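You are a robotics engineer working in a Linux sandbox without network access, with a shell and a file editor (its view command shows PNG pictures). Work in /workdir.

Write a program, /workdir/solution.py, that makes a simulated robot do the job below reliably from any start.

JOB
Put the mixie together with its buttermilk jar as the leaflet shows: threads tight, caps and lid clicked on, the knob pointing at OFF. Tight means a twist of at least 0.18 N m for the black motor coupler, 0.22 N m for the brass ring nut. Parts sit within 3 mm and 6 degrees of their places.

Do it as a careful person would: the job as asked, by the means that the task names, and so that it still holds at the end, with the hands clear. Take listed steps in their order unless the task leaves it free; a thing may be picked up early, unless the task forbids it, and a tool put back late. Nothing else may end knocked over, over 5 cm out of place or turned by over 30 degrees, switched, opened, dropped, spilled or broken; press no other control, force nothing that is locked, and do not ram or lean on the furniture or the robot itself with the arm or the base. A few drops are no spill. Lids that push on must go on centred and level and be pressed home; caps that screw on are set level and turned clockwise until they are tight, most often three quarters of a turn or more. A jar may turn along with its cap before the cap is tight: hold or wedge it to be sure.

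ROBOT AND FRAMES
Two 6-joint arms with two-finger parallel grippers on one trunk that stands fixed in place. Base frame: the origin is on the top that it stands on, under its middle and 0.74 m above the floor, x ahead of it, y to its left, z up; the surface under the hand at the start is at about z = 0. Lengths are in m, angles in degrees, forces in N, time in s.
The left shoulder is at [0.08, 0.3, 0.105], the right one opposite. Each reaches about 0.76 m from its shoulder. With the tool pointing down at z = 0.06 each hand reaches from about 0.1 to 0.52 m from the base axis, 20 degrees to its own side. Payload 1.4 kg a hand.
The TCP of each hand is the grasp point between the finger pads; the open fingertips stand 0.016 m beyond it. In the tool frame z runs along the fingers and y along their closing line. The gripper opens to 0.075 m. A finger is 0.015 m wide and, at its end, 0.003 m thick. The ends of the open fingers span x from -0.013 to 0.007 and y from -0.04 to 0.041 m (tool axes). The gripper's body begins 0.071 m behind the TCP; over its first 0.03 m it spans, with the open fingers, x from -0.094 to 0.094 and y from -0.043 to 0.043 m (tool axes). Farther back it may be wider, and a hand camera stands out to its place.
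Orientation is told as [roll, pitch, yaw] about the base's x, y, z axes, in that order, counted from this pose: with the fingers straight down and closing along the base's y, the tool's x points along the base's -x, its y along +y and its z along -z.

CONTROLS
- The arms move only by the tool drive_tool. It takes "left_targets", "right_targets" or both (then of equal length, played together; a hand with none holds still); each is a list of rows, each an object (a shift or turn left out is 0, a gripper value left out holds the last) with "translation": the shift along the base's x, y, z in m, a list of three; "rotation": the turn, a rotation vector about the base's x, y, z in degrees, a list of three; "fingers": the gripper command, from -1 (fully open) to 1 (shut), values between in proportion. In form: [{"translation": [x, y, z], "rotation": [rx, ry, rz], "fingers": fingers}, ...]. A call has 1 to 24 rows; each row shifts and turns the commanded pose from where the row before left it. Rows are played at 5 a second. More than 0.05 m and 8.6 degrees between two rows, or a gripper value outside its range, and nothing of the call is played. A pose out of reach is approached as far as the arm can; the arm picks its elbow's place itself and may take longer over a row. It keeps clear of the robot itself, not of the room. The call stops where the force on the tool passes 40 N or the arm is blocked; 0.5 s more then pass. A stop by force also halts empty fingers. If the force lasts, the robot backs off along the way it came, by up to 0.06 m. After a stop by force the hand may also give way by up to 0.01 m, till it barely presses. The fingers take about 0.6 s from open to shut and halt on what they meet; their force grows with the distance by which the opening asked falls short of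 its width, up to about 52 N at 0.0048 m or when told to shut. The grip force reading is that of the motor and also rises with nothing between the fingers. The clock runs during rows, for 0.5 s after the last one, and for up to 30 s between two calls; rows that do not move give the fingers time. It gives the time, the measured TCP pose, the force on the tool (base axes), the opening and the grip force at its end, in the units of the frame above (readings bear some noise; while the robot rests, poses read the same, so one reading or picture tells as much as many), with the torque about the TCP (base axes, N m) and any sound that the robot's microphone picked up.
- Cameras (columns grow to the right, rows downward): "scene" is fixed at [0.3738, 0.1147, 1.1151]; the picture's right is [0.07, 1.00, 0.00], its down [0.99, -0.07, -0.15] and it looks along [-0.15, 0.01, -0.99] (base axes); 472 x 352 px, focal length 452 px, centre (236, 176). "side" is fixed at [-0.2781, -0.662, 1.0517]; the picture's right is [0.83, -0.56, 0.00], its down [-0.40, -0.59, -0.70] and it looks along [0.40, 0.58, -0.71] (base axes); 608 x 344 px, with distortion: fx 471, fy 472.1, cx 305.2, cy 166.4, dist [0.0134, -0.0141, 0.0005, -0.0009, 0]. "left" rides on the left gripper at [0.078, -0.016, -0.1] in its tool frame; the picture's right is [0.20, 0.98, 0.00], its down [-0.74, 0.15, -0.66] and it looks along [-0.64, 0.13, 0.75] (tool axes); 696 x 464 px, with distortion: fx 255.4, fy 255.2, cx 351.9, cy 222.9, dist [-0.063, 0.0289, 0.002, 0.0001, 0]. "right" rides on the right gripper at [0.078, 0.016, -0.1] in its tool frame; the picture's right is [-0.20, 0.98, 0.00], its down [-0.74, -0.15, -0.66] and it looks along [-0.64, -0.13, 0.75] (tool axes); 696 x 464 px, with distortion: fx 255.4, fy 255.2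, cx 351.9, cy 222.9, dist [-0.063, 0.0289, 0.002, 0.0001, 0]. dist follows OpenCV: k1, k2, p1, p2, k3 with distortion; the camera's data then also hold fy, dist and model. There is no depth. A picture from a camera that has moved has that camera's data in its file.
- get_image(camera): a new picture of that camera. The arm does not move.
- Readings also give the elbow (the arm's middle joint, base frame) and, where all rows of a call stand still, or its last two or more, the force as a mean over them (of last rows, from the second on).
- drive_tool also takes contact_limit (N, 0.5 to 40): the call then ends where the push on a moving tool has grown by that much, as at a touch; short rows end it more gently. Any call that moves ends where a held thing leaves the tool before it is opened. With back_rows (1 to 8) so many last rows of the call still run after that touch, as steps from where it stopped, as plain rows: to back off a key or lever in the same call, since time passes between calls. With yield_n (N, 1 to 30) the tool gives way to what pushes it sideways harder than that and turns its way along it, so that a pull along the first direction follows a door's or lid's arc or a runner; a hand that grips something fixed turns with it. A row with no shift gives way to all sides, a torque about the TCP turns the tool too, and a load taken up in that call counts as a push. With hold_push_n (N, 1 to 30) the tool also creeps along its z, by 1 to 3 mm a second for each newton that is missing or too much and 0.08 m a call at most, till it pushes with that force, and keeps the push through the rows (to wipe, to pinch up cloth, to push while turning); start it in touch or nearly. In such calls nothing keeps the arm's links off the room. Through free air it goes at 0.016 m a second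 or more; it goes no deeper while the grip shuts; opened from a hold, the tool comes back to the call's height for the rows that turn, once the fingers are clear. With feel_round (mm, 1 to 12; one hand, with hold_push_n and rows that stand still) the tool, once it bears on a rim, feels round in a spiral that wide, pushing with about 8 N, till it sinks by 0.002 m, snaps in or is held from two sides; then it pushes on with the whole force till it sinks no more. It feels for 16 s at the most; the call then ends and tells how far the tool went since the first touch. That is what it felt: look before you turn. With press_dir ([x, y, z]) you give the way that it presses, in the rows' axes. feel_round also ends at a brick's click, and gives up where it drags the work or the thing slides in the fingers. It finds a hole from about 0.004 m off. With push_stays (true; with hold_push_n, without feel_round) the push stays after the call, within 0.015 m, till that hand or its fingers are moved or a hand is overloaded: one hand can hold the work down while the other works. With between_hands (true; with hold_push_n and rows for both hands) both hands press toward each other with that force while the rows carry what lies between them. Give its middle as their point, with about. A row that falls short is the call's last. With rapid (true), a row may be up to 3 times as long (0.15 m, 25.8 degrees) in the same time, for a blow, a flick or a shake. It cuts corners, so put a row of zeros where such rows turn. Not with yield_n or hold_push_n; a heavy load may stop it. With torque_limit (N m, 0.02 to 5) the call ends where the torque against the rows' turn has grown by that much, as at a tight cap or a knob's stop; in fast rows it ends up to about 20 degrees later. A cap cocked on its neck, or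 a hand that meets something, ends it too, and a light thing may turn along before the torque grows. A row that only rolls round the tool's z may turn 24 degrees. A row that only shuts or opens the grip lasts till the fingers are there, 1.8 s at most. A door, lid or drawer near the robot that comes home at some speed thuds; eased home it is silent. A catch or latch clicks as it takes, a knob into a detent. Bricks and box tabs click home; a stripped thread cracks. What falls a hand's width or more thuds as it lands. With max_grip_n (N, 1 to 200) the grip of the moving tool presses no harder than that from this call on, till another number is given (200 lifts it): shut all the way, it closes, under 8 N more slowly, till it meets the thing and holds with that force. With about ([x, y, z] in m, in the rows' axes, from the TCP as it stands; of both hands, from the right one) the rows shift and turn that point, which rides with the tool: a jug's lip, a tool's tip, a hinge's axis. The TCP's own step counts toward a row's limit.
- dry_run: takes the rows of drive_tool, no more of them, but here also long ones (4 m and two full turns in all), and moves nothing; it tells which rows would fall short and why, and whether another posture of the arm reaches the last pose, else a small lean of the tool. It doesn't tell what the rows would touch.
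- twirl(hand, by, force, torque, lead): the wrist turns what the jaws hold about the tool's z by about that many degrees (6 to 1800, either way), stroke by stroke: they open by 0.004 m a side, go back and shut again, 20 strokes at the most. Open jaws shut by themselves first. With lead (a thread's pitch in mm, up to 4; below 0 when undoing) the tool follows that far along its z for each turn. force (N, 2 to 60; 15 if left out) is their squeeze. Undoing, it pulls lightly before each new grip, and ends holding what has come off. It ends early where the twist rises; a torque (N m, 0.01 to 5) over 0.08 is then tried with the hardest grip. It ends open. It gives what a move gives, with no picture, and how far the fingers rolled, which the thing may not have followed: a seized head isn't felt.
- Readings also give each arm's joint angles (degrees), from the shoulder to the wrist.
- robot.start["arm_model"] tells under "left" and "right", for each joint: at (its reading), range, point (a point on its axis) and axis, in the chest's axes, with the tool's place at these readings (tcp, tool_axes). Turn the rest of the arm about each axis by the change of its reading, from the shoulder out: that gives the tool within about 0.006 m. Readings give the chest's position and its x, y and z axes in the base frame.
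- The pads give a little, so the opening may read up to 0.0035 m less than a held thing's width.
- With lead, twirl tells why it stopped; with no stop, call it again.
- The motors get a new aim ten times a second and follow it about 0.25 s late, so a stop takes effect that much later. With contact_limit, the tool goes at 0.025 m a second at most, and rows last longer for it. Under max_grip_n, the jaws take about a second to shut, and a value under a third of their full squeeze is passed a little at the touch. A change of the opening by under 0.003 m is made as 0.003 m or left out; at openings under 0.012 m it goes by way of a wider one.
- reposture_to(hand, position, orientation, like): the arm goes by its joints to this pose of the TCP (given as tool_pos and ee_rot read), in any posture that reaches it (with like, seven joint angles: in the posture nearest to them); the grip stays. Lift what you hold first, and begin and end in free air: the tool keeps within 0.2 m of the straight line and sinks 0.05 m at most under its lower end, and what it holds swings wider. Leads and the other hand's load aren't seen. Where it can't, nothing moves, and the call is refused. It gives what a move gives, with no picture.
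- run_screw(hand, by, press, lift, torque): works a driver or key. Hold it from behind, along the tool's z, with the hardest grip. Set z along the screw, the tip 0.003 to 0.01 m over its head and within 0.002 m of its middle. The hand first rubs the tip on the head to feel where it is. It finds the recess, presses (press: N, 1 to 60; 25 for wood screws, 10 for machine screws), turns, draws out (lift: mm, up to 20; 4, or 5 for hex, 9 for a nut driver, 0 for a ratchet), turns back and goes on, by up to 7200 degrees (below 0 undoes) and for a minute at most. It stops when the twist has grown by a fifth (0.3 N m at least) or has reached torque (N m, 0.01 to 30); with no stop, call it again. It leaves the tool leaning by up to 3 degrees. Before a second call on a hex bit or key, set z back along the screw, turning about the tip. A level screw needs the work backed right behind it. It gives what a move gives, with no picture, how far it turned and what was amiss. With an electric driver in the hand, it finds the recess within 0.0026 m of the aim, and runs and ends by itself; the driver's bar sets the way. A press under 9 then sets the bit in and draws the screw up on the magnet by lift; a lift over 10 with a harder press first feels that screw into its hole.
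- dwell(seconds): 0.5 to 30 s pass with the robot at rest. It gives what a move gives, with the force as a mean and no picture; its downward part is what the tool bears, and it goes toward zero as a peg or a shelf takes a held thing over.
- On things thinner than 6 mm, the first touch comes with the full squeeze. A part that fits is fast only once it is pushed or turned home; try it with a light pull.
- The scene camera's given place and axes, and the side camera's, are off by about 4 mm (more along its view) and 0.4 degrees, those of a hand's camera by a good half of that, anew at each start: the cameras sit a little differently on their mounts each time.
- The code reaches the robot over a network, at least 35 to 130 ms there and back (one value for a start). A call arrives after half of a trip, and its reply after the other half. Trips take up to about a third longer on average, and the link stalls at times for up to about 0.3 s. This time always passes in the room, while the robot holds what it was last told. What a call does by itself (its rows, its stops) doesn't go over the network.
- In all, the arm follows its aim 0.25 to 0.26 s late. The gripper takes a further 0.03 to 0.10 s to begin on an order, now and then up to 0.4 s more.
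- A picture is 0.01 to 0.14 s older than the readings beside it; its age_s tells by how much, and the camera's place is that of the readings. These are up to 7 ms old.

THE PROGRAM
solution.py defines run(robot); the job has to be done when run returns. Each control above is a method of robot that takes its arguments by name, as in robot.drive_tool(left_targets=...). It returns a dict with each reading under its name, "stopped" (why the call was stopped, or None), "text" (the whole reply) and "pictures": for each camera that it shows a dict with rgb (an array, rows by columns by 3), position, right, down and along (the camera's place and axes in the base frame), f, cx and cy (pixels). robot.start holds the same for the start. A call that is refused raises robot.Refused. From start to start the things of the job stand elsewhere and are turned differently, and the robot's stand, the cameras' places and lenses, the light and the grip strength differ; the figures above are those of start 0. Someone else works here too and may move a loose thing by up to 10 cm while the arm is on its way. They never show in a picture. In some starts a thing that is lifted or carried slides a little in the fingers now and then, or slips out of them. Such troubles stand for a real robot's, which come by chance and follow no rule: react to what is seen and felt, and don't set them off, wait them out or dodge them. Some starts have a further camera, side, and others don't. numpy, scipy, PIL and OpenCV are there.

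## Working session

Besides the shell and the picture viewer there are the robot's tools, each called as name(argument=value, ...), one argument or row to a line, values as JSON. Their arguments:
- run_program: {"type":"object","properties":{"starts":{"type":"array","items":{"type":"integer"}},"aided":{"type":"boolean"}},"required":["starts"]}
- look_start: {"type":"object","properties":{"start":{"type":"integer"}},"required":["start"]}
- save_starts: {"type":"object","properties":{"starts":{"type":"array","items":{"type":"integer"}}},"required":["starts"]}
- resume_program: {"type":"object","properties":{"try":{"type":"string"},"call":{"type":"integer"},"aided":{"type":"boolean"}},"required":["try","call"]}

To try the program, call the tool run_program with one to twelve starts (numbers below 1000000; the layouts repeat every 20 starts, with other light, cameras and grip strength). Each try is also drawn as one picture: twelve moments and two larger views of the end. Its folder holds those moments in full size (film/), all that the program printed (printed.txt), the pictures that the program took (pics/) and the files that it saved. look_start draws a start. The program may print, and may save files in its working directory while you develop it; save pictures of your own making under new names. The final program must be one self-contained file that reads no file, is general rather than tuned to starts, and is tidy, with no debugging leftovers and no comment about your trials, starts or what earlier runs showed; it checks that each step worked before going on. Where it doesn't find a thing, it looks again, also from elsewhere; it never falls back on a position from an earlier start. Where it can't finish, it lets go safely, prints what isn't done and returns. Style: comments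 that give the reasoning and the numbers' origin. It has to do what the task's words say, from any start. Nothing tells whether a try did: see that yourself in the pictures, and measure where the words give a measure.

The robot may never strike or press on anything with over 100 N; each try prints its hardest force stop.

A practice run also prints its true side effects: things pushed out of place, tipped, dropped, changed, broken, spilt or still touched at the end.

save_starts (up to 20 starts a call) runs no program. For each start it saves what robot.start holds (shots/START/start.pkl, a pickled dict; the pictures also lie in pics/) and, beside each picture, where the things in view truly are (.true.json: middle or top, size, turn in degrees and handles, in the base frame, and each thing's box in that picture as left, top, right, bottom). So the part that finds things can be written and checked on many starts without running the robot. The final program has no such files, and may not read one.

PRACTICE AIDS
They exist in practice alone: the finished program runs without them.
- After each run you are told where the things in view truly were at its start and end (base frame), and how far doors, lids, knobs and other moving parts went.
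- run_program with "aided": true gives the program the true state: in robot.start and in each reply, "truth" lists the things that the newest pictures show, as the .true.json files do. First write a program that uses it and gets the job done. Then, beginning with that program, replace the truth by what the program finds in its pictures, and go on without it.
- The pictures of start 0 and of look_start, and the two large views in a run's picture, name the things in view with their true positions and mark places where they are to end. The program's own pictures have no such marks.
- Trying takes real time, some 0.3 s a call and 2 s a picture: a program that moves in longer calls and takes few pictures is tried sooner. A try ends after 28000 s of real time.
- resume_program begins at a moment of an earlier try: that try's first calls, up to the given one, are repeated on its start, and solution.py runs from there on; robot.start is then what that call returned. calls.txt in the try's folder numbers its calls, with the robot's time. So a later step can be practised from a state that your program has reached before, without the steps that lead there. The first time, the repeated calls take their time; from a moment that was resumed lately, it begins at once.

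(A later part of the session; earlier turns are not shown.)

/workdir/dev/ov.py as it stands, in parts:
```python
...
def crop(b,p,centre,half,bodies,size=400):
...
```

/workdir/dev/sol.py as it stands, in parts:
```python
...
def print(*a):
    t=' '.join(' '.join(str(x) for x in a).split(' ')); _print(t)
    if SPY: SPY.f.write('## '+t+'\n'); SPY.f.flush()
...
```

run_program(
  starts=[291,292,293,294,295,296,297,298,299,302,345,348],
)

```text
start 291: the program ran to its end; ended at 1547 s after 858 calls; force stops 0; side effects: none; picture: runs/065_start291/film.png
truly, at the start (base frame, m): mixie motor middle [0.284, 0.11, 0.059], turned -96.0 degrees; grey drip shield middle [0.242, -0.065, 0.008], turned -90.0 degrees; jar spindle middle [0.242, -0.225, 0.042], turned -90.0 degrees; black jar foot middle [0.265, 0.465, 0.037], turned -90.0 degrees; red seal middle [0.247, 0.29, 0.015], turned -90.0 degrees; steel mixie jar middle [0.432, 0.434, 0.038], turned -90.0 degrees; orange spacer middle [0.337, 0.29, 0.016], turned -90.0 degrees; wavy whipper middle [0.332, -0.16, 0.01], turned -90.0 degrees; black motor coupler middle [0.242, -0.145, 0.014], turned -90.0 degrees; brass ring nut middle [0.332, -0.07, 0.01], turned -90.0 degrees; blue spindle cap middle [0.332, -0.25, 0.013], turned -90.0 degrees; white jar lid middle [0.442, -0.11, 0.018], turned -90.0 degrees; red lid stopper middle [0.447, -0.26, 0.015], turned -90.0 degrees; speed knob middle [0.432, 0.29, 0.013], turned -90.0 degrees; teal tray middle [0.357, 0.39, 0.011], turned -90.0 degrees; dark green tray middle [0.357, -0.17, 0.007], turned -90.0 degrees
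truly, at the end (base frame, m): mixie motor middle [0.284, 0.11, 0.059], turned -96.0 degrees; grey drip shield middle [0.314, 0.107, 0.104], turned -62.0 degrees; jar spindle middle [0.315, 0.107, 0.157], turned -54.0 degrees; black jar foot middle [0.313, 0.104, 0.133], turned 144.0 degrees; red seal middle [0.314, 0.106, 0.145], turned -142.0 degrees; steel mixie jar middle [0.312, 0.086, 0.182], turned -95.0 degrees; orange spacer middle [0.314, 0.106, 0.169], turned -123.0 degrees; wavy whipper middle [0.314, 0.106, 0.179], turned -58.0 degrees; black motor coupler middle [0.314, 0.107, 0.117], turned -57.0 degrees; brass ring nut middle [0.314, 0.106, 0.157], turned -96.0 degrees; blue spindle cap middle [0.315, 0.107, 0.194], turned -63.0 degrees; white jar lid middle [0.313, 0.107, 0.224], turned -80.0 degrees; red lid stopper middle [0.313, 0.107, 0.24], turned -56.0 degrees; speed knob middle [0.202, 0.119, 0.051], turned -96.0 degrees; dishcloth middle [0.156, -0.497, 0.019], its own corners [[0.114, -0.474, 0.001], [0.111, -0.553, 0.007], [0.253, -0.544, 0.002], [0.3, -0.422, 0.001]], 27% lying open; teal tray middle [0.357, 0.39, 0.011], turned -90.0 degrees
The mixie is put together.

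start 292: the program ran to its end; ended at 1637 s after 898 calls; force stops 0; side effects: none; picture: runs/065_start292/film.png
truly, at the start (base frame, m): mixie motor middle [0.313, 0.104, 0.059], turned -85.0 degrees; grey drip shield middle [0.234, -0.061, 0.008], turned -91.0 degrees; jar spindle middle [0.23, -0.221, 0.042], turned -91.0 degrees; black jar foot middle [0.23, 0.463, 0.037], turned -86.0 degrees; red seal middle [0.224, 0.288, 0.015], turned -86.0 degrees; steel mixie jar middle [0.399, 0.443, 0.038], turned -86.0 degrees; orange spacer middle [0.314, 0.294, 0.016], turned -86.0 degrees; wavy whipper middle [0.322, -0.158, 0.01], turned -91.0 degrees; black motor coupler middle [0.232, -0.141, 0.014], turned -91.0 degrees; brass ring nut middle [0.324, -0.068, 0.01], turned -91.0 degrees; blue spindle cap middle [0.32, -0.248, 0.013], turned -91.0 degrees; white jar lid middle [0.433, -0.111, 0.018], turned -91.0 degrees; red lid stopper middle [0.435, -0.261, 0.015], turned -91.0 degrees; speed knob middle [0.408, 0.3, 0.013], turned -86.0 degrees; teal tray middle [0.327, 0.395, 0.011], turned -86.0 degrees; dark green tray middle [0.347, -0.169, 0.007], turned -91.0 degrees
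truly, at the end (base frame, m): mixie motor middle [0.313, 0.104, 0.059], turned -85.0 degrees; grey drip shield middle [0.343, 0.107, 0.104], turned -60.0 degrees; jar spindle middle [0.343, 0.107, 0.157], turned -56.0 degrees; black jar foot middle [0.342, 0.105, 0.133], turned 154.0 degrees; red seal middle [0.342, 0.108, 0.145], turned -147.0 degrees; steel mixie jar middle [0.346, 0.087, 0.182], turned -85.0 degrees; orange spacer middle [0.343, 0.108, 0.169], turned -120.0 degrees; wavy whipper middle [0.343, 0.108, 0.179], turned -61.0 degrees; black motor coupler middle [0.343, 0.107, 0.117], turned -53.0 degrees; brass ring nut middle [0.343, 0.108, 0.157], turned -79.0 degrees; blue spindle cap middle [0.343, 0.107, 0.194], turned -61.0 degrees; white jar lid middle [0.344, 0.108, 0.224], turned -93.0 degrees; red lid stopper middle [0.344, 0.108, 0.24], turned -11.0 degrees; speed knob middle [0.231, 0.097, 0.051], turned -85.0 degrees; dishcloth middle [0.156, -0.497, 0.019], its own corners [[0.114, -0.474, 0.001], [0.111, -0.553, 0.007], [0.253, -0.544, 0.002], [0.3, -0.422, 0.001]], 27% lying open; teal tray middle [0.327, 0.395, 0.011], turned -86.0 degrees
jar: the jar is not home
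The mixie is put together.

start 293: the program ran to its end; ended at 1483 s after 833 calls; force stops 0; side effects: none; picture: runs/065_start293/film.png
truly, at the start (base frame, m): mixie motor middle [0.327, 0.094, 0.059], turned -87.0 degrees; grey drip shield middle [0.236, -0.07, 0.008], turned -97.0 degrees; jar spindle middle [0.215, -0.229, 0.042], turned -97.0 degrees; black jar foot middle [0.237, 0.482, 0.037], turned -86.0 degrees; red seal middle [0.233, 0.307, 0.015], turned -86.0 degrees; steel mixie jar middle [0.406, 0.464, 0.038], turned -86.0 degrees; orange spacer middle [0.323, 0.314, 0.016], turned -86.0 degrees; wavy whipper middle [0.313, -0.176, 0.01], turned -97.0 degrees; black motor coupler middle [0.226, -0.149, 0.014], turned -97.0 degrees; brass ring nut middle [0.325, -0.087, 0.01], turned -97.0 degrees; blue spindle cap middle [0.301, -0.265, 0.013], turned -97.0 degrees; white jar lid middle [0.428, -0.141, 0.018], turned -97.0 degrees; red lid stopper middle [0.414, -0.29, 0.015], turned -97.0 degrees; speed knob middle [0.417, 0.321, 0.013], turned -86.0 degrees; dark green tray middle [0.336, -0.189, 0.007], turned -97.0 degrees; teal tray middle [0.335, 0.415, 0.011], turned -86.0 degrees
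truly, at the end (base frame, m): mixie motor middle [0.327, 0.094, 0.059], turned -87.0 degrees; grey drip shield middle [0.357, 0.095, 0.104], turned -67.0 degrees; black jar foot middle [0.357, 0.093, 0.133], turned 152.0 degrees; red seal middle [0.358, 0.094, 0.145], turned -153.0 degrees; steel mixie jar middle [0.358, 0.075, 0.182], turned -88.0 degrees; orange spacer middle [0.357, 0.095, 0.169], turned -121.0 degrees; wavy whipper middle [0.357, 0.095, 0.179], turned -69.0 degrees; black motor coupler middle [0.357, 0.096, 0.117], turned -58.0 degrees; brass ring nut middle [0.358, 0.095, 0.157], turned -86.0 degrees; blue spindle cap middle [0.357, 0.096, 0.194], turned -54.0 degrees; white jar lid middle [0.357, 0.096, 0.224], turned -80.0 degrees; red lid stopper middle [0.357, 0.096, 0.24], turned -22.0 degrees; speed knob middle [0.244, 0.091, 0.051], turned -88.0 degrees; dishcloth middle [0.156, -0.497, 0.019], its own corners [[0.114, -0.474, 0.001], [0.111, -0.553, 0.007], [0.253, -0.544, 0.002], [0.3, -0.422, 0.001]], 27% lying open; teal tray middle [0.335, 0.415, 0.011], turned -86.0 degrees; dark green tray middle [0.336, -0.189, 0.007], turned -97.0 degrees
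The mixie is put together.

start 294: the program ran to its end; ended at 1636 s after 919 calls; force stops 0; side effects: none; picture: runs/065_start294/film.png
truly, at the start (base frame, m): mixie motor middle [0.316, 0.101, 0.059], turned -89.0 degrees; grey drip shield middle [0.233, -0.058, 0.008], turned -95.0 degrees; jar spindle middle [0.218, -0.217, 0.042], turned -95.0 degrees; black jar foot middle [0.226, 0.466, 0.037], turned -83.0 degrees; red seal middle [0.231, 0.291, 0.015], turned -83.0 degrees; steel mixie jar middle [0.396, 0.457, 0.038], turned -83.0 degrees; orange spacer middle [0.32, 0.302, 0.016], turned -83.0 degrees; wavy whipper middle [0.314, -0.161, 0.01], turned -95.0 degrees; black motor coupler middle [0.226, -0.138, 0.014], turned -95.0 degrees; brass ring nut middle [0.322, -0.071, 0.01], turned -95.0 degrees; blue spindle cap middle [0.306, -0.25, 0.013], turned -95.0 degrees; white jar lid middle [0.428, -0.12, 0.018], turned -95.0 degrees; red lid stopper middle [0.42, -0.27, 0.015], turned -95.0 degrees; speed knob middle [0.415, 0.314, 0.013], turned -83.0 degrees; teal tray middle [0.327, 0.404, 0.011], turned -83.0 degrees; dark green tray middle [0.338, -0.173, 0.007], turned -95.0 degrees
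truly, at the end (base frame, m): mixie motor middle [0.316, 0.101, 0.059], turned -89.0 degrees; grey drip shield middle [0.346, 0.102, 0.104], turned -64.0 degrees; black jar foot middle [0.344, 0.1, 0.133], turned 151.0 degrees; red seal middle [0.345, 0.102, 0.145], turned -144.0 degrees; steel mixie jar middle [0.347, 0.081, 0.182], turned -89.0 degrees; orange spacer middle [0.345, 0.102, 0.169], turned -118.0 degrees; wavy whipper middle [0.345, 0.102, 0.179], turned -68.0 degrees; black motor coupler middle [0.346, 0.102, 0.117], turned -48.0 degrees; brass ring nut middle [0.345, 0.102, 0.157], turned -88.0 degrees; blue spindle cap middle [0.345, 0.102, 0.194], turned -63.0 degrees; white jar lid middle [0.346, 0.103, 0.224], turned -97.0 degrees; red lid stopper middle [0.346, 0.103, 0.24], turned -12.0 degrees; speed knob middle [0.233, 0.1, 0.051], turned -89.0 degrees; dishcloth middle [0.156, -0.497, 0.019], its own corners [[0.114, -0.474, 0.001], [0.111, -0.553, 0.007], [0.253, -0.544, 0.002], [0.3, -0.422, 0.001]], 27% lying open; teal tray middle [0.327, 0.404, 0.011], turned -83.0 degrees; dark green tray middle [0.338, -0.173, 0.007], turned -95.0 degrees
nut: the jar has left its place
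nut: the jar is not home
The mixie is put together.

start 295: the program ran to its end; ended at 1489 s after 807 calls; force stops 0; side effects: none; picture: runs/065_start295/film.png
truly, at the start (base frame, m): mixie motor middle [0.296, 0.122, 0.059], turned -86.0 degrees; grey drip shield middle [0.235, -0.058, 0.008], turned -89.0 degrees; jar spindle middle [0.239, -0.218, 0.042], turned -89.0 degrees; black jar foot middle [0.253, 0.478, 0.037], turned -89.0 degrees; red seal middle [0.238, 0.302, 0.015], turned -89.0 degrees; steel mixie jar middle [0.421, 0.449, 0.038], turned -89.0 degrees; orange spacer middle [0.328, 0.304, 0.016], turned -89.0 degrees; wavy whipper middle [0.327, -0.151, 0.01], turned -89.0 degrees; black motor coupler middle [0.237, -0.138, 0.014], turned -89.0 degrees; brass ring nut middle [0.325, -0.061, 0.01], turned -89.0 degrees; blue spindle cap middle [0.329, -0.241, 0.013], turned -89.0 degrees; white jar lid middle [0.436, -0.098, 0.018], turned -89.0 degrees; red lid stopper middle [0.444, -0.248, 0.015], turned -89.0 degrees; speed knob middle [0.423, 0.305, 0.013], turned -89.0 degrees; teal tray middle [0.347, 0.404, 0.011], turned -89.0 degrees; dark green tray middle [0.352, -0.16, 0.007], turned -89.0 degrees
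truly, at the end (base frame, m): mixie motor middle [0.296, 0.122, 0.059], turned -86.0 degrees; grey drip shield middle [0.327, 0.123, 0.104], turned -46.0 degrees; jar spindle middle [0.326, 0.124, 0.157], turned -56.0 degrees; black jar foot middle [0.325, 0.121, 0.133], turned 154.0 degrees; red seal middle [0.327, 0.123, 0.145], turned -139.0 degrees; steel mixie jar middle [0.327, 0.101, 0.182], turned -87.0 degrees; wavy whipper middle [0.326, 0.123, 0.179], turned -56.0 degrees; brass ring nut middle [0.326, 0.123, 0.157], turned -78.0 degrees; blue spindle cap middle [0.326, 0.124, 0.194], turned -57.0 degrees; white jar lid middle [0.326, 0.122, 0.224], turned -90.0 degrees; red lid stopper middle [0.326, 0.122, 0.24], turned -19.0 degrees; speed knob middle [0.214, 0.115, 0.051], turned -86.0 degrees; dishcloth middle [0.156, -0.497, 0.019], its own corners [[0.114, -0.474, 0.001], [0.111, -0.553, 0.007], [0.253, -0.544, 0.002], [0.3, -0.422, 0.001]], 27% lying open; teal tray middle [0.347, 0.404, 0.011], turned -89.0 degrees; dark green tray middle [0.352, -0.16, 0.007], turned -89.0 degrees; cream tray middle [0.33, -0.5, -0.217], turned -90.0 degrees
shield: the shield was moved
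The mixie is put together.

start 296: the program ran to its end; ended at 1517 s after 816 calls; force stops 0; side effects: none; picture: runs/065_start296/film.png
truly, at the start (base frame, m): mixie motor middle [0.313, 0.103, 0.059], turned -83.0 degrees; grey drip shield middle [0.227, -0.067, 0.008], turned -91.0 degrees; jar spindle middle [0.223, -0.227, 0.042], turned -91.0 degrees; black jar foot middle [0.217, 0.48, 0.037], turned -82.0 degrees; red seal middle [0.224, 0.304, 0.015], turned -82.0 degrees; steel mixie jar middle [0.387, 0.473, 0.038], turned -82.0 degrees; orange spacer middle [0.313, 0.317, 0.016], turned -82.0 degrees; wavy whipper middle [0.315, -0.164, 0.01], turned -91.0 degrees; black motor coupler middle [0.225, -0.147, 0.014], turned -91.0 degrees; brass ring nut middle [0.317, -0.074, 0.01], turned -91.0 degrees; blue spindle cap middle [0.313, -0.254, 0.013], turned -91.0 degrees; white jar lid middle [0.426, -0.117, 0.018], turned -91.0 degrees; red lid stopper middle [0.427, -0.267, 0.015], turned -91.0 degrees; speed knob middle [0.407, 0.33, 0.013], turned -82.0 degrees; dark green tray middle [0.34, -0.174, 0.007], turned -91.0 degrees; teal tray middle [0.319, 0.419, 0.011], turned -82.0 degrees
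truly, at the end (base frame, m): mixie motor middle [0.313, 0.103, 0.059], turned -83.0 degrees; grey drip shield middle [0.343, 0.107, 0.104], turned -59.0 degrees; jar spindle middle [0.343, 0.107, 0.157], turned -53.0 degrees; black jar foot middle [0.342, 0.104, 0.133], turned 156.0 degrees; red seal middle [0.343, 0.106, 0.145], turned -148.0 degrees; steel mixie jar middle [0.345, 0.086, 0.182], turned -83.0 degrees; orange spacer middle [0.343, 0.106, 0.169], turned -118.0 degrees; wavy whipper middle [0.343, 0.106, 0.179], turned -60.0 degrees; black motor coupler middle [0.343, 0.107, 0.117], turned -41.0 degrees; brass ring nut middle [0.343, 0.106, 0.157], turned -80.0 degrees; white jar lid middle [0.342, 0.107, 0.224], turned -78.0 degrees; red lid stopper middle [0.342, 0.107, 0.24], turned -13.0 degrees; speed knob middle [0.23, 0.093, 0.051], turned -82.0 degrees; dishcloth middle [0.156, -0.497, 0.019], its own corners [[0.114, -0.474, 0.001], [0.111, -0.553, 0.007], [0.253, -0.544, 0.002], [0.3, -0.422, 0.001]], 27% lying open; teal tray middle [0.319, 0.419, 0.011], turned -82.0 degrees; dark green tray middle [0.34, -0.174, 0.007], turned -91.0 degrees
The mixie is put together.

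start 297: the program ran to its end; ended at 1523 s after 852 calls; force stops 0; side effects: none; picture: runs/065_start297/film.png
truly, at the start (base frame, m): mixie motor middle [0.305, 0.104, 0.059], turned -92.0 degrees; grey drip shield middle [0.229, -0.068, 0.008], turned -91.0 degrees; jar spindle middle [0.228, -0.228, 0.042], turned -91.0 degrees; black jar foot middle [0.242, 0.468, 0.037], turned -93.0 degrees; red seal middle [0.216, 0.294, 0.015], turned -93.0 degrees; steel mixie jar middle [0.408, 0.429, 0.038], turned -93.0 degrees; orange spacer middle [0.306, 0.29, 0.016], turned -93.0 degrees; wavy whipper middle [0.318, -0.164, 0.01], turned -91.0 degrees; black motor coupler middle [0.228, -0.148, 0.014], turned -91.0 degrees; brass ring nut middle [0.319, -0.074, 0.01], turned -91.0 degrees; blue spindle cap middle [0.317, -0.254, 0.013], turned -91.0 degrees; white jar lid middle [0.429, -0.115, 0.018], turned -91.0 degrees; red lid stopper middle [0.432, -0.265, 0.015], turned -91.0 degrees; speed knob middle [0.401, 0.285, 0.013], turned -93.0 degrees; teal tray middle [0.331, 0.389, 0.011], turned -93.0 degrees; dark green tray middle [0.343, -0.174, 0.007], turned -91.0 degrees
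truly, at the end (base frame, m): mixie motor middle [0.305, 0.104, 0.059], turned -92.0 degrees; grey drip shield middle [0.335, 0.104, 0.104], turned -58.0 degrees; jar spindle middle [0.335, 0.103, 0.157], turned -53.0 degrees; black jar foot middle [0.333, 0.101, 0.133], turned 148.0 degrees; red seal middle [0.334, 0.103, 0.145], turned -157.0 degrees; steel mixie jar middle [0.333, 0.083, 0.182], turned -91.0 degrees; wavy whipper middle [0.335, 0.103, 0.179], turned -60.0 degrees; black motor coupler middle [0.335, 0.104, 0.117], turned -68.0 degrees; brass ring nut middle [0.335, 0.103, 0.157], turned -85.0 degrees; blue spindle cap middle [0.335, 0.103, 0.194], turned -63.0 degrees; white jar lid middle [0.334, 0.104, 0.224], turned -92.0 degrees; red lid stopper middle [0.334, 0.104, 0.24], turned -12.0 degrees; speed knob middle [0.222, 0.107, 0.051], turned -92.0 degrees; dishcloth middle [0.156, -0.497, 0.019], its own corners [[0.114, -0.474, 0.001], [0.111, -0.553, 0.007], [0.253, -0.544, 0.002], [0.3, -0.422, 0.001]], 27% lying open; teal tray middle [0.331, 0.389, 0.011], turned -93.0 degrees; dark green tray middle [0.343, -0.174, 0.007], turned -91.0 degrees
jar: the jar is not home
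The mixie is put together.

start 298: the program ran to its end; ended at 1528 s after 864 calls; force stops 0; side effects: none; picture: runs/065_start298/film.png
truly, at the start (base frame, m): mixie motor middle [0.291, 0.092, 0.059], turned -88.0 degrees; grey drip shield middle [0.242, -0.065, 0.008], turned -90.0 degrees; jar spindle middle [0.242, -0.225, 0.042], turned -90.0 degrees; black jar foot middle [0.254, 0.496, 0.037], turned -95.0 degrees; red seal middle [0.22, 0.323, 0.015], turned -95.0 degrees; steel mixie jar middle [0.418, 0.449, 0.038], turned -95.0 degrees; orange spacer middle [0.309, 0.314, 0.016], turned -95.0 degrees; wavy whipper middle [0.332, -0.16, 0.01], turned -90.0 degrees; black motor coupler middle [0.242, -0.145, 0.014], turned -90.0 degrees; brass ring nut middle [0.332, -0.07, 0.01], turned -90.0 degrees; blue spindle cap middle [0.332, -0.25, 0.013], turned -90.0 degrees; white jar lid middle [0.442, -0.11, 0.018], turned -90.0 degrees; red lid stopper middle [0.447, -0.26, 0.015], turned -90.0 degrees; speed knob middle [0.404, 0.305, 0.013], turned -95.0 degrees; teal tray middle [0.339, 0.412, 0.011], turned -95.0 degrees; dark green tray middle [0.357, -0.17, 0.007], turned -90.0 degrees
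truly, at the end (base frame, m): mixie motor middle [0.291, 0.092, 0.059], turned -88.0 degrees; grey drip shield middle [0.321, 0.093, 0.104], turned -63.0 degrees; black jar foot middle [0.32, 0.091, 0.133], turned 152.0 degrees; red seal middle [0.32, 0.094, 0.145], turned -175.0 degrees; steel mixie jar middle [0.32, 0.073, 0.182], turned -89.0 degrees; orange spacer middle [0.321, 0.094, 0.169], turned -142.0 degrees; black motor coupler middle [0.322, 0.094, 0.117], turned -59.0 degrees; brass ring nut middle [0.321, 0.093, 0.157], turned -143.0 degrees; blue spindle cap middle [0.321, 0.094, 0.194], turned -65.0 degrees; white jar lid middle [0.32, 0.094, 0.224], turned -97.0 degrees; red lid stopper middle [0.32, 0.094, 0.24], turned -119.0 degrees; speed knob middle [0.209, 0.089, 0.051], turned -87.0 degrees; dishcloth middle [0.156, -0.497, 0.019], its own corners [[0.114, -0.474, 0.001], [0.111, -0.553, 0.007], [0.253, -0.544, 0.002], [0.3, -0.422, 0.001]], 27% lying open; teal tray middle [0.339, 0.412, 0.011], turned -95.0 degrees; dark green tray middle [0.357, -0.17, 0.007], turned -90.0 degrees
stopper: the stopper was moved
stopper: the stopper was moved
The mixie is put together.

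start 299: the program ran to its end; ended at 1582 s after 861 calls; force stops 0; side effects: none; picture: runs/065_start299/film.png
truly, at the start (base frame, m): mixie motor middle [0.333, 0.108, 0.059], turned -80.0 degrees; grey drip shield middle [0.242, -0.065, 0.008], turned -90.0 degrees; jar spindle middle [0.242, -0.225, 0.042], turned -90.0 degrees; black jar foot middle [0.243, 0.494, 0.037], turned -94.0 degrees; red seal middle [0.212, 0.321, 0.015], turned -94.0 degrees; steel mixie jar middle [0.407, 0.451, 0.038], turned -94.0 degrees; orange spacer middle [0.302, 0.314, 0.016], turned -94.0 degrees; wavy whipper middle [0.332, -0.16, 0.01], turned -90.0 degrees; black motor coupler middle [0.242, -0.145, 0.014], turned -90.0 degrees; brass ring nut middle [0.332, -0.07, 0.01], turned -90.0 degrees; blue spindle cap middle [0.332, -0.25, 0.013], turned -90.0 degrees; white jar lid middle [0.442, -0.11, 0.018], turned -90.0 degrees; red lid stopper middle [0.447, -0.26, 0.015], turned -90.0 degrees; speed knob middle [0.397, 0.307, 0.013], turned -94.0 degrees; teal tray middle [0.329, 0.412, 0.011], turned -94.0 degrees; dark green tray middle [0.357, -0.17, 0.007], turned -90.0 degrees
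truly, at the end (base frame, m): mixie motor middle [0.333, 0.108, 0.059], turned -80.0 degrees; grey drip shield middle [0.363, 0.114, 0.104], turned -57.0 degrees; black jar foot middle [0.363, 0.111, 0.133], turned 160.0 degrees; red seal middle [0.363, 0.113, 0.145], turned 180.0 degrees; steel mixie jar middle [0.367, 0.091, 0.182], turned -81.0 degrees; wavy whipper middle [0.363, 0.113, 0.179], turned -56.0 degrees; black motor coupler middle [0.363, 0.113, 0.117], turned -39.0 degrees; brass ring nut middle [0.364, 0.113, 0.157], turned -76.0 degrees; blue spindle cap middle [0.363, 0.114, 0.194], turned -66.0 degrees; white jar lid middle [0.364, 0.112, 0.224], turned -76.0 degrees; red lid stopper middle [0.364, 0.112, 0.24], turned -8.0 degrees; speed knob middle [0.251, 0.095, 0.051], turned -80.0 degrees; dishcloth middle [0.156, -0.497, 0.019], its own corners [[0.114, -0.474, 0.001], [0.111, -0.553, 0.007], [0.253, -0.544, 0.002], [0.3, -0.422, 0.001]], 27% lying open; teal tray middle [0.329, 0.412, 0.011], turned -94.0 degrees; dark green tray middle [0.357, -0.17, 0.007], turned -90.0 degrees
cap: the cap was moved
The mixie is put together.

start 302: the program ran to its end; ended at 1476 s after 812 calls; force stops 0; side effects: none; picture: runs/065_start302/film.png
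truly, at the start (base frame, m): mixie motor middle [0.311, 0.114, 0.059], turned -99.0 degrees; grey drip shield middle [0.238, -0.062, 0.008], turned -91.0 degrees; jar spindle middle [0.235, -0.222, 0.042], turned -91.0 degrees; black jar foot middle [0.232, 0.497, 0.037], turned -87.0 degrees; red seal middle [0.225, 0.321, 0.015], turned -87.0 degrees; steel mixie jar middle [0.401, 0.476, 0.038], turned -87.0 degrees; orange spacer middle [0.315, 0.326, 0.016], turned -87.0 degrees; wavy whipper middle [0.326, -0.158, 0.01], turned -91.0 degrees; black motor coupler middle [0.237, -0.142, 0.014], turned -91.0 degrees; brass ring nut middle [0.328, -0.069, 0.01], turned -91.0 degrees; blue spindle cap middle [0.325, -0.248, 0.013], turned -91.0 degrees; white jar lid middle [0.437, -0.111, 0.018], turned -91.0 degrees; red lid stopper middle [0.439, -0.261, 0.015], turned -91.0 degrees; speed knob middle [0.41, 0.332, 0.013], turned -87.0 degrees; dark green tray middle [0.351, -0.169, 0.007], turned -91.0 degrees; teal tray middle [0.329, 0.427, 0.011], turned -87.0 degrees
truly, at the end (base frame, m): mixie motor middle [0.311, 0.114, 0.059], turned -99.0 degrees; grey drip shield middle [0.341, 0.11, 0.104], turned -61.0 degrees; jar spindle middle [0.341, 0.109, 0.157], turned -53.0 degrees; black jar foot middle [0.34, 0.107, 0.133], turned 141.0 degrees; red seal middle [0.342, 0.109, 0.145], turned -158.0 degrees; steel mixie jar middle [0.338, 0.088, 0.182], turned -98.0 degrees; orange spacer middle [0.341, 0.11, 0.169], turned -125.0 degrees; wavy whipper middle [0.341, 0.11, 0.179], turned -63.0 degrees; black motor coupler middle [0.341, 0.109, 0.117], turned -40.0 degrees; brass ring nut middle [0.341, 0.109, 0.157], turned -79.0 degrees; blue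 spindle cap middle [0.341, 0.109, 0.194], turned -60.0 degrees; white jar lid middle [0.341, 0.108, 0.224], turned -93.0 degrees; red lid stopper middle [0.341, 0.108, 0.24], turned -15.0 degrees; speed knob middle [0.229, 0.127, 0.051], turned -98.0 degrees; dishcloth middle [0.156, -0.497, 0.019], its own corners [[0.114, -0.474, 0.001], [0.111, -0.553, 0.007], [0.253, -0.544, 0.002], [0.3, -0.422, 0.001]], 27% lying open; teal tray middle [0.329, 0.427, 0.011], turned -87.0 degrees
The mixie is put together.

start 345: the program ran to its end; ended at 1536 s after 872 calls; force stops 0; side effects: none; picture: runs/065_start345/film.png
truly, at the start (base frame, m): mixie motor middle [0.27, 0.007, 0.059], turned -95.0 degrees; grey drip shield middle [0.236, -0.159, 0.008], turned -92.0 degrees; jar spindle middle [0.231, -0.319, 0.042], turned -92.0 degrees; black jar foot middle [0.24, 0.357, 0.037], turned -92.0 degrees; red seal middle [0.217, 0.183, 0.015], turned -92.0 degrees; steel mixie jar middle [0.406, 0.321, 0.038], turned -92.0 degrees; orange spacer middle [0.307, 0.18, 0.016], turned -92.0 degrees; wavy whipper middle [0.323, -0.257, 0.01], turned -92.0 degrees; black motor coupler middle [0.234, -0.239, 0.014], turned -92.0 degrees; brass ring nut middle [0.326, -0.167, 0.01], turned -92.0 degrees; blue spindle cap middle [0.32, -0.347, 0.013], turned -92.0 degrees; white jar lid middle [0.435, -0.21, 0.018], turned -92.0 degrees; red lid stopper middle [0.435, -0.36, 0.015], turned -92.0 degrees; speed knob middle [0.402, 0.178, 0.013], turned -92.0 degrees; dark green tray middle [0.348, -0.268, 0.007], turned -92.0 degrees; teal tray middle [0.33, 0.28, 0.011], turned -92.0 degrees
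truly, at the end (base frame, m): mixie motor middle [0.27, 0.007, 0.059], turned -95.0 degrees; grey drip shield middle [0.299, 0.004, 0.104], turned -50.0 degrees; jar spindle middle [0.3, 0.004, 0.157], turned -3.0 degrees; black jar foot middle [0.298, 0.001, 0.133], turned 145.0 degrees; red seal middle [0.299, 0.004, 0.145], turned -121.0 degrees; steel mixie jar middle [0.298, -0.017, 0.182], turned -94.0 degrees; orange spacer middle [0.299, 0.004, 0.169], turned -118.0 degrees; wavy whipper middle [0.299, 0.004, 0.179], turned -58.0 degrees; black motor coupler middle [0.3, 0.004, 0.117], turned -41.0 degrees; blue spindle cap middle [0.299, 0.004, 0.194], turned -26.0 degrees; white jar lid middle [0.299, 0.005, 0.224], turned -52.0 degrees; red lid stopper middle [0.299, 0.005, 0.24], turned -28.0 degrees; speed knob middle [0.187, 0.013, 0.051], turned -96.0 degrees; dishcloth middle [0.156, -0.597, 0.019], its own corners [[0.114, -0.574, 0.001], [0.111, -0.653, 0.007], [0.253, -0.644, 0.002], [0.3, -0.522, 0.001]], 27% lying open; teal tray middle [0.33, 0.28, 0.011], turned -92.0 degrees; dark green tray middle [0.348, -0.268, 0.007], turned -92.0 degrees
nut: the jar has turned
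whipper: the whipper was moved
The mixie is put together.

start 348: the program ran to its end; ended at 1603 s after 922 calls; force stops 0; side effects: none; picture: runs/065_start348/film.png
truly, at the start (base frame, m): mixie motor middle [0.287, 0.0, 0.059], turned -89.0 degrees; grey drip shield middle [0.226, -0.17, 0.008], turned -87.0 degrees; jar spindle middle [0.235, -0.329, 0.042], turned -87.0 degrees; black jar foot middle [0.212, 0.348, 0.037], turned -81.0 degrees; red seal middle [0.221, 0.172, 0.015], turned -81.0 degrees; steel mixie jar middle [0.383, 0.342, 0.038], turned -81.0 degrees; orange spacer middle [0.31, 0.185, 0.016], turned -81.0 degrees; wavy whipper middle [0.321, -0.26, 0.01], turned -87.0 degrees; black motor coupler middle [0.23, -0.25, 0.014], turned -87.0 degrees; brass ring nut middle [0.316, -0.17, 0.01], turned -87.0 degrees; blue spindle cap middle [0.326, -0.35, 0.013], turned -87.0 degrees; white jar lid middle [0.428, -0.204, 0.018], turned -87.0 degrees; red lid stopper middle [0.441, -0.353, 0.015], turned -87.0 degrees; speed knob middle [0.404, 0.2, 0.013], turned -81.0 degrees; dark green tray middle [0.346, -0.268, 0.007], turned -87.0 degrees; teal tray middle [0.315, 0.287, 0.011], turned -81.0 degrees
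truly, at the end (base frame, m): mixie motor middle [0.287, 0.0, 0.059], turned -89.0 degrees; grey drip shield middle [0.317, 0.001, 0.104], turned -74.0 degrees; jar spindle middle [0.317, 0.001, 0.157], turned -23.0 degrees; black jar foot middle [0.315, -0.002, 0.133], turned 151.0 degrees; red seal middle [0.317, -0.001, 0.145], turned -94.0 degrees; steel mixie jar middle [0.317, -0.02, 0.182], turned -89.0 degrees; orange spacer middle [0.317, 0.0, 0.169], turned -106.0 degrees; wavy whipper middle [0.317, 0.0, 0.179], turned -46.0 degrees; black motor coupler middle [0.317, 0.0, 0.117], turned -39.0 degrees; blue spindle cap middle [0.317, 0.001, 0.194], turned -27.0 degrees; white jar lid middle [0.317, 0.001, 0.224], turned -55.0 degrees; red lid stopper middle [0.317, 0.001, 0.24], turned -32.0 degrees; speed knob middle [0.204, -0.002, 0.051], turned -89.0 degrees; dishcloth middle [0.156, -0.597, 0.019], its own corners [[0.114, -0.574, 0.001], [0.111, -0.653, 0.007], [0.253, -0.644, 0.002], [0.3, -0.522, 0.001]], 27% lying open; teal tray middle [0.315, 0.287, 0.011], turned -81.0 degrees; dark green tray middle [0.347, -0.268, 0.007], turned -87.0 degrees
nut: the nut was moved
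The mixie is put together.
```

```bash
cd /workdir; cmp solution.py runs/065_start348/solution.py && echo "solution.py is the file that ran"; python3 - <<'EOF'
import numpy as np, glob, json, os, re
from PIL import Image, ImageDraw
# motor(x,y,turn), lid/stopper, seal, knob(x,y,turn), jar turn, foot turn
R={291:((.284,.110,-96),(.313,.107),(.314,.106),(.202,.119,-96),-95,144),292:((.313,.104,-85),(.344,.108),(.342,.108),(.231,.097,-85),-85,154),
293:((.327,.094,-87),(.357,.096),(.358,.094),(.244,.091,-88),-88,152),294:((.316,.101,-89),(.346,.103),(.345,.102),(.233,.100,-89),-89,151),
295:((.296,.122,-86),(.326,.122),(.327,.123),(.214,.115,-86),-87,154),296:((.313,.103,-83),(.342,.107),(.343,.106),(.230,.093,-82),-83,156),
297:((.305,.104,-92),(.334,.104),(.334,.103),(.222,.107,-92),-91,148),298:((.291,.092,-88),(.320,.094),(.320,.094),(.209,.089,-87),-89,152),
299:((.333,.108,-80),(.364,.112),(.363,.113),(.251,.095,-80),-81,160),302:((.311,.114,-99),(.341,.108),(.342,.109),(.229,.127,-98),-98,141),
345:((.270,.007,-95),(.299,.005),(.299,.004),(.187,.013,-96),-94,145),348:((.287,.000,-89),(.317,.001),(.317,-.001),(.204,-.002,-89),-89,151)}
mm,deg=[],[]
for s,(m,lid,seal,k,jar,foot) in R.items():
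    a=np.radians(m[2]+90); d=np.array([np.cos(a),np.sin(a)]); ax=np.array(m[:2])+.030*d
    mm+=[1e3*np.linalg.norm(np.array(p[:2])-q) for p,q in((lid,ax),(seal,ax),(k,ax-.1125*d))]; deg+=[k[2]-m[2],jar-m[2],(foot-m[2]+60)%120-60]
print('worst mm',round(max(mm),1),'worst deg',np.abs(deg).max())
im=Image.new('RGB',(1280,960))
for i,s in enumerate(R):
    a=Image.open(sorted(glob.glob(f'runs/065_start{s}/film/*.png'))[-1]).convert('RGB'); a.thumbnail((426,240)); ImageDraw.Draw(a).text((4,4),str(s),fill='yellow'); im.paste(a,(426*(i%3),240*(i//3)))
im.save('pics/ends.png')
# hand-camera pictures of the hidden parts: the looks that follow each insertion
def pairs(s):
    n={int(f[:3]):f for f in os.listdir(f'runs/065_start{s}/pics') if f.endswith('.png') and ('left' in f or 'right' in f)}
    out=[]
    for k in sorted(n):
        if k>0 and k+1 in n:
            for j in (k,k+1):
                c=json.load(open(f'runs/065_start{s}/pics/'+n[j].replace('png','json')))
                out.append((j,n[j],c))
    return out
tiles=[]
for s,lo,hi,z in((296,.78,.84,.19),(295,.66,.72,.17),(297,.66,.72,.17),(345,.62,.70,.16),(348,.64,.72,.16)):
    m=R[s][0]; a=np.radians(m[2]+90); p=np.r_[np.array(m[:2])+.03*np.array([np.cos(a),np.sin(a)]),z]
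    P=pairs(s); last=P[-1][0]; P=[x for x in P if lo*last<x[0]<hi*last and x[0]-1 in {y[0] for y in P}]
    for j,f,c in [P[i] for i in np.linspace(0,len(P)-1,6).astype(int)]:
        q=np.array([c['right'],c['down'],c['along']])@(p-c['position']); u,v=c['cx']+c['f']*q[0]/q[2],c['cy']+c['f']*q[1]/q[2]
        t=Image.open(f'runs/065_start{s}/pics/{f}').crop((int(u-80),int(v-80),int(u+80),int(v+80))).resize((190,190)); ImageDraw.Draw(t).text((3,3),f'{s} {j}',fill='yellow'); tiles.append(t)
im=Image.new('RGB',(190*6,190*5))
for i,t in enumerate(tiles): im.paste(t,(190*(i%6),190*(i//6)))
im.save('pics/hidden.png')
EOF
```

```text
solution.py is the file that ran
worst mm 2.1 worst deg 1
```

View /workdir/pics/ends.png

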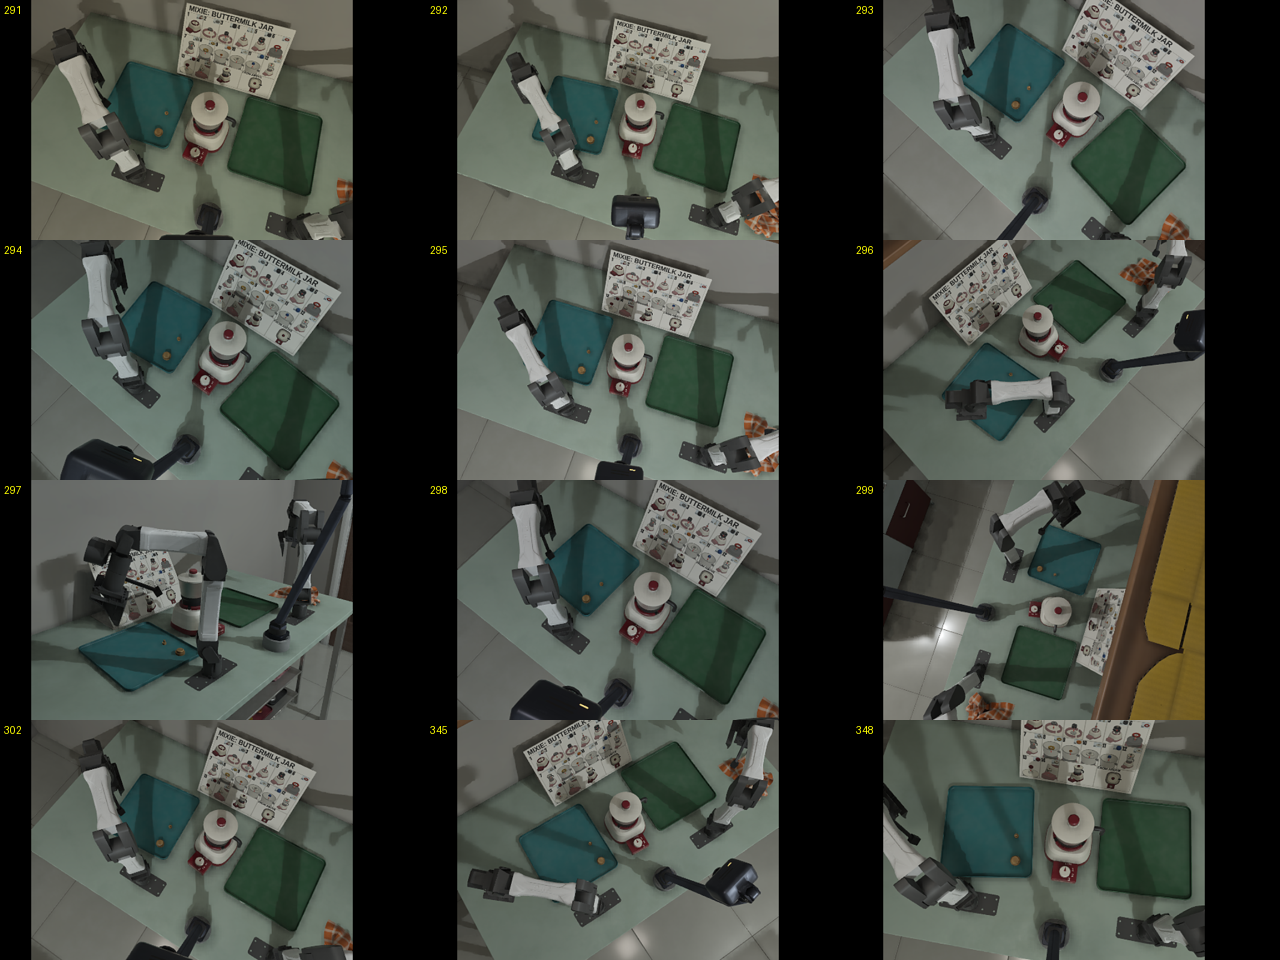

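View /workdir/pics/hidden.png

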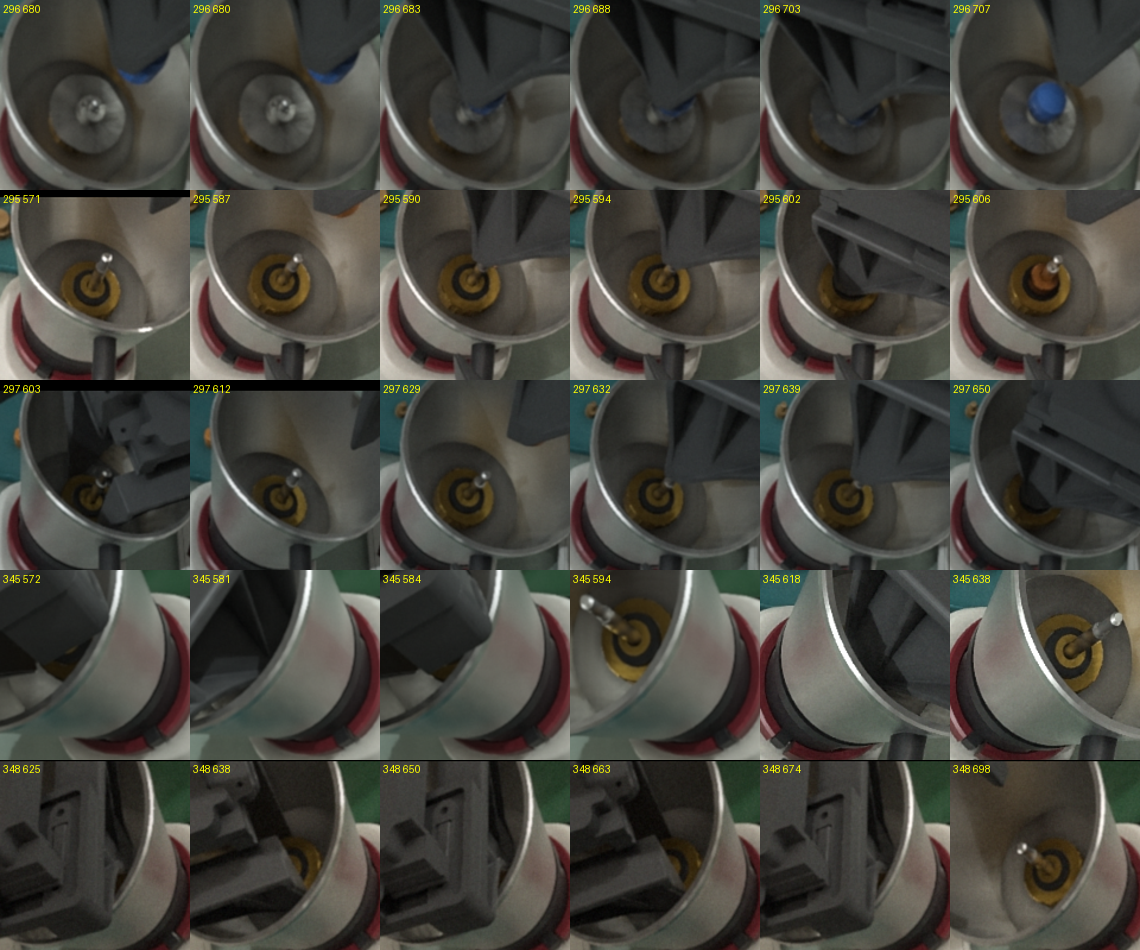

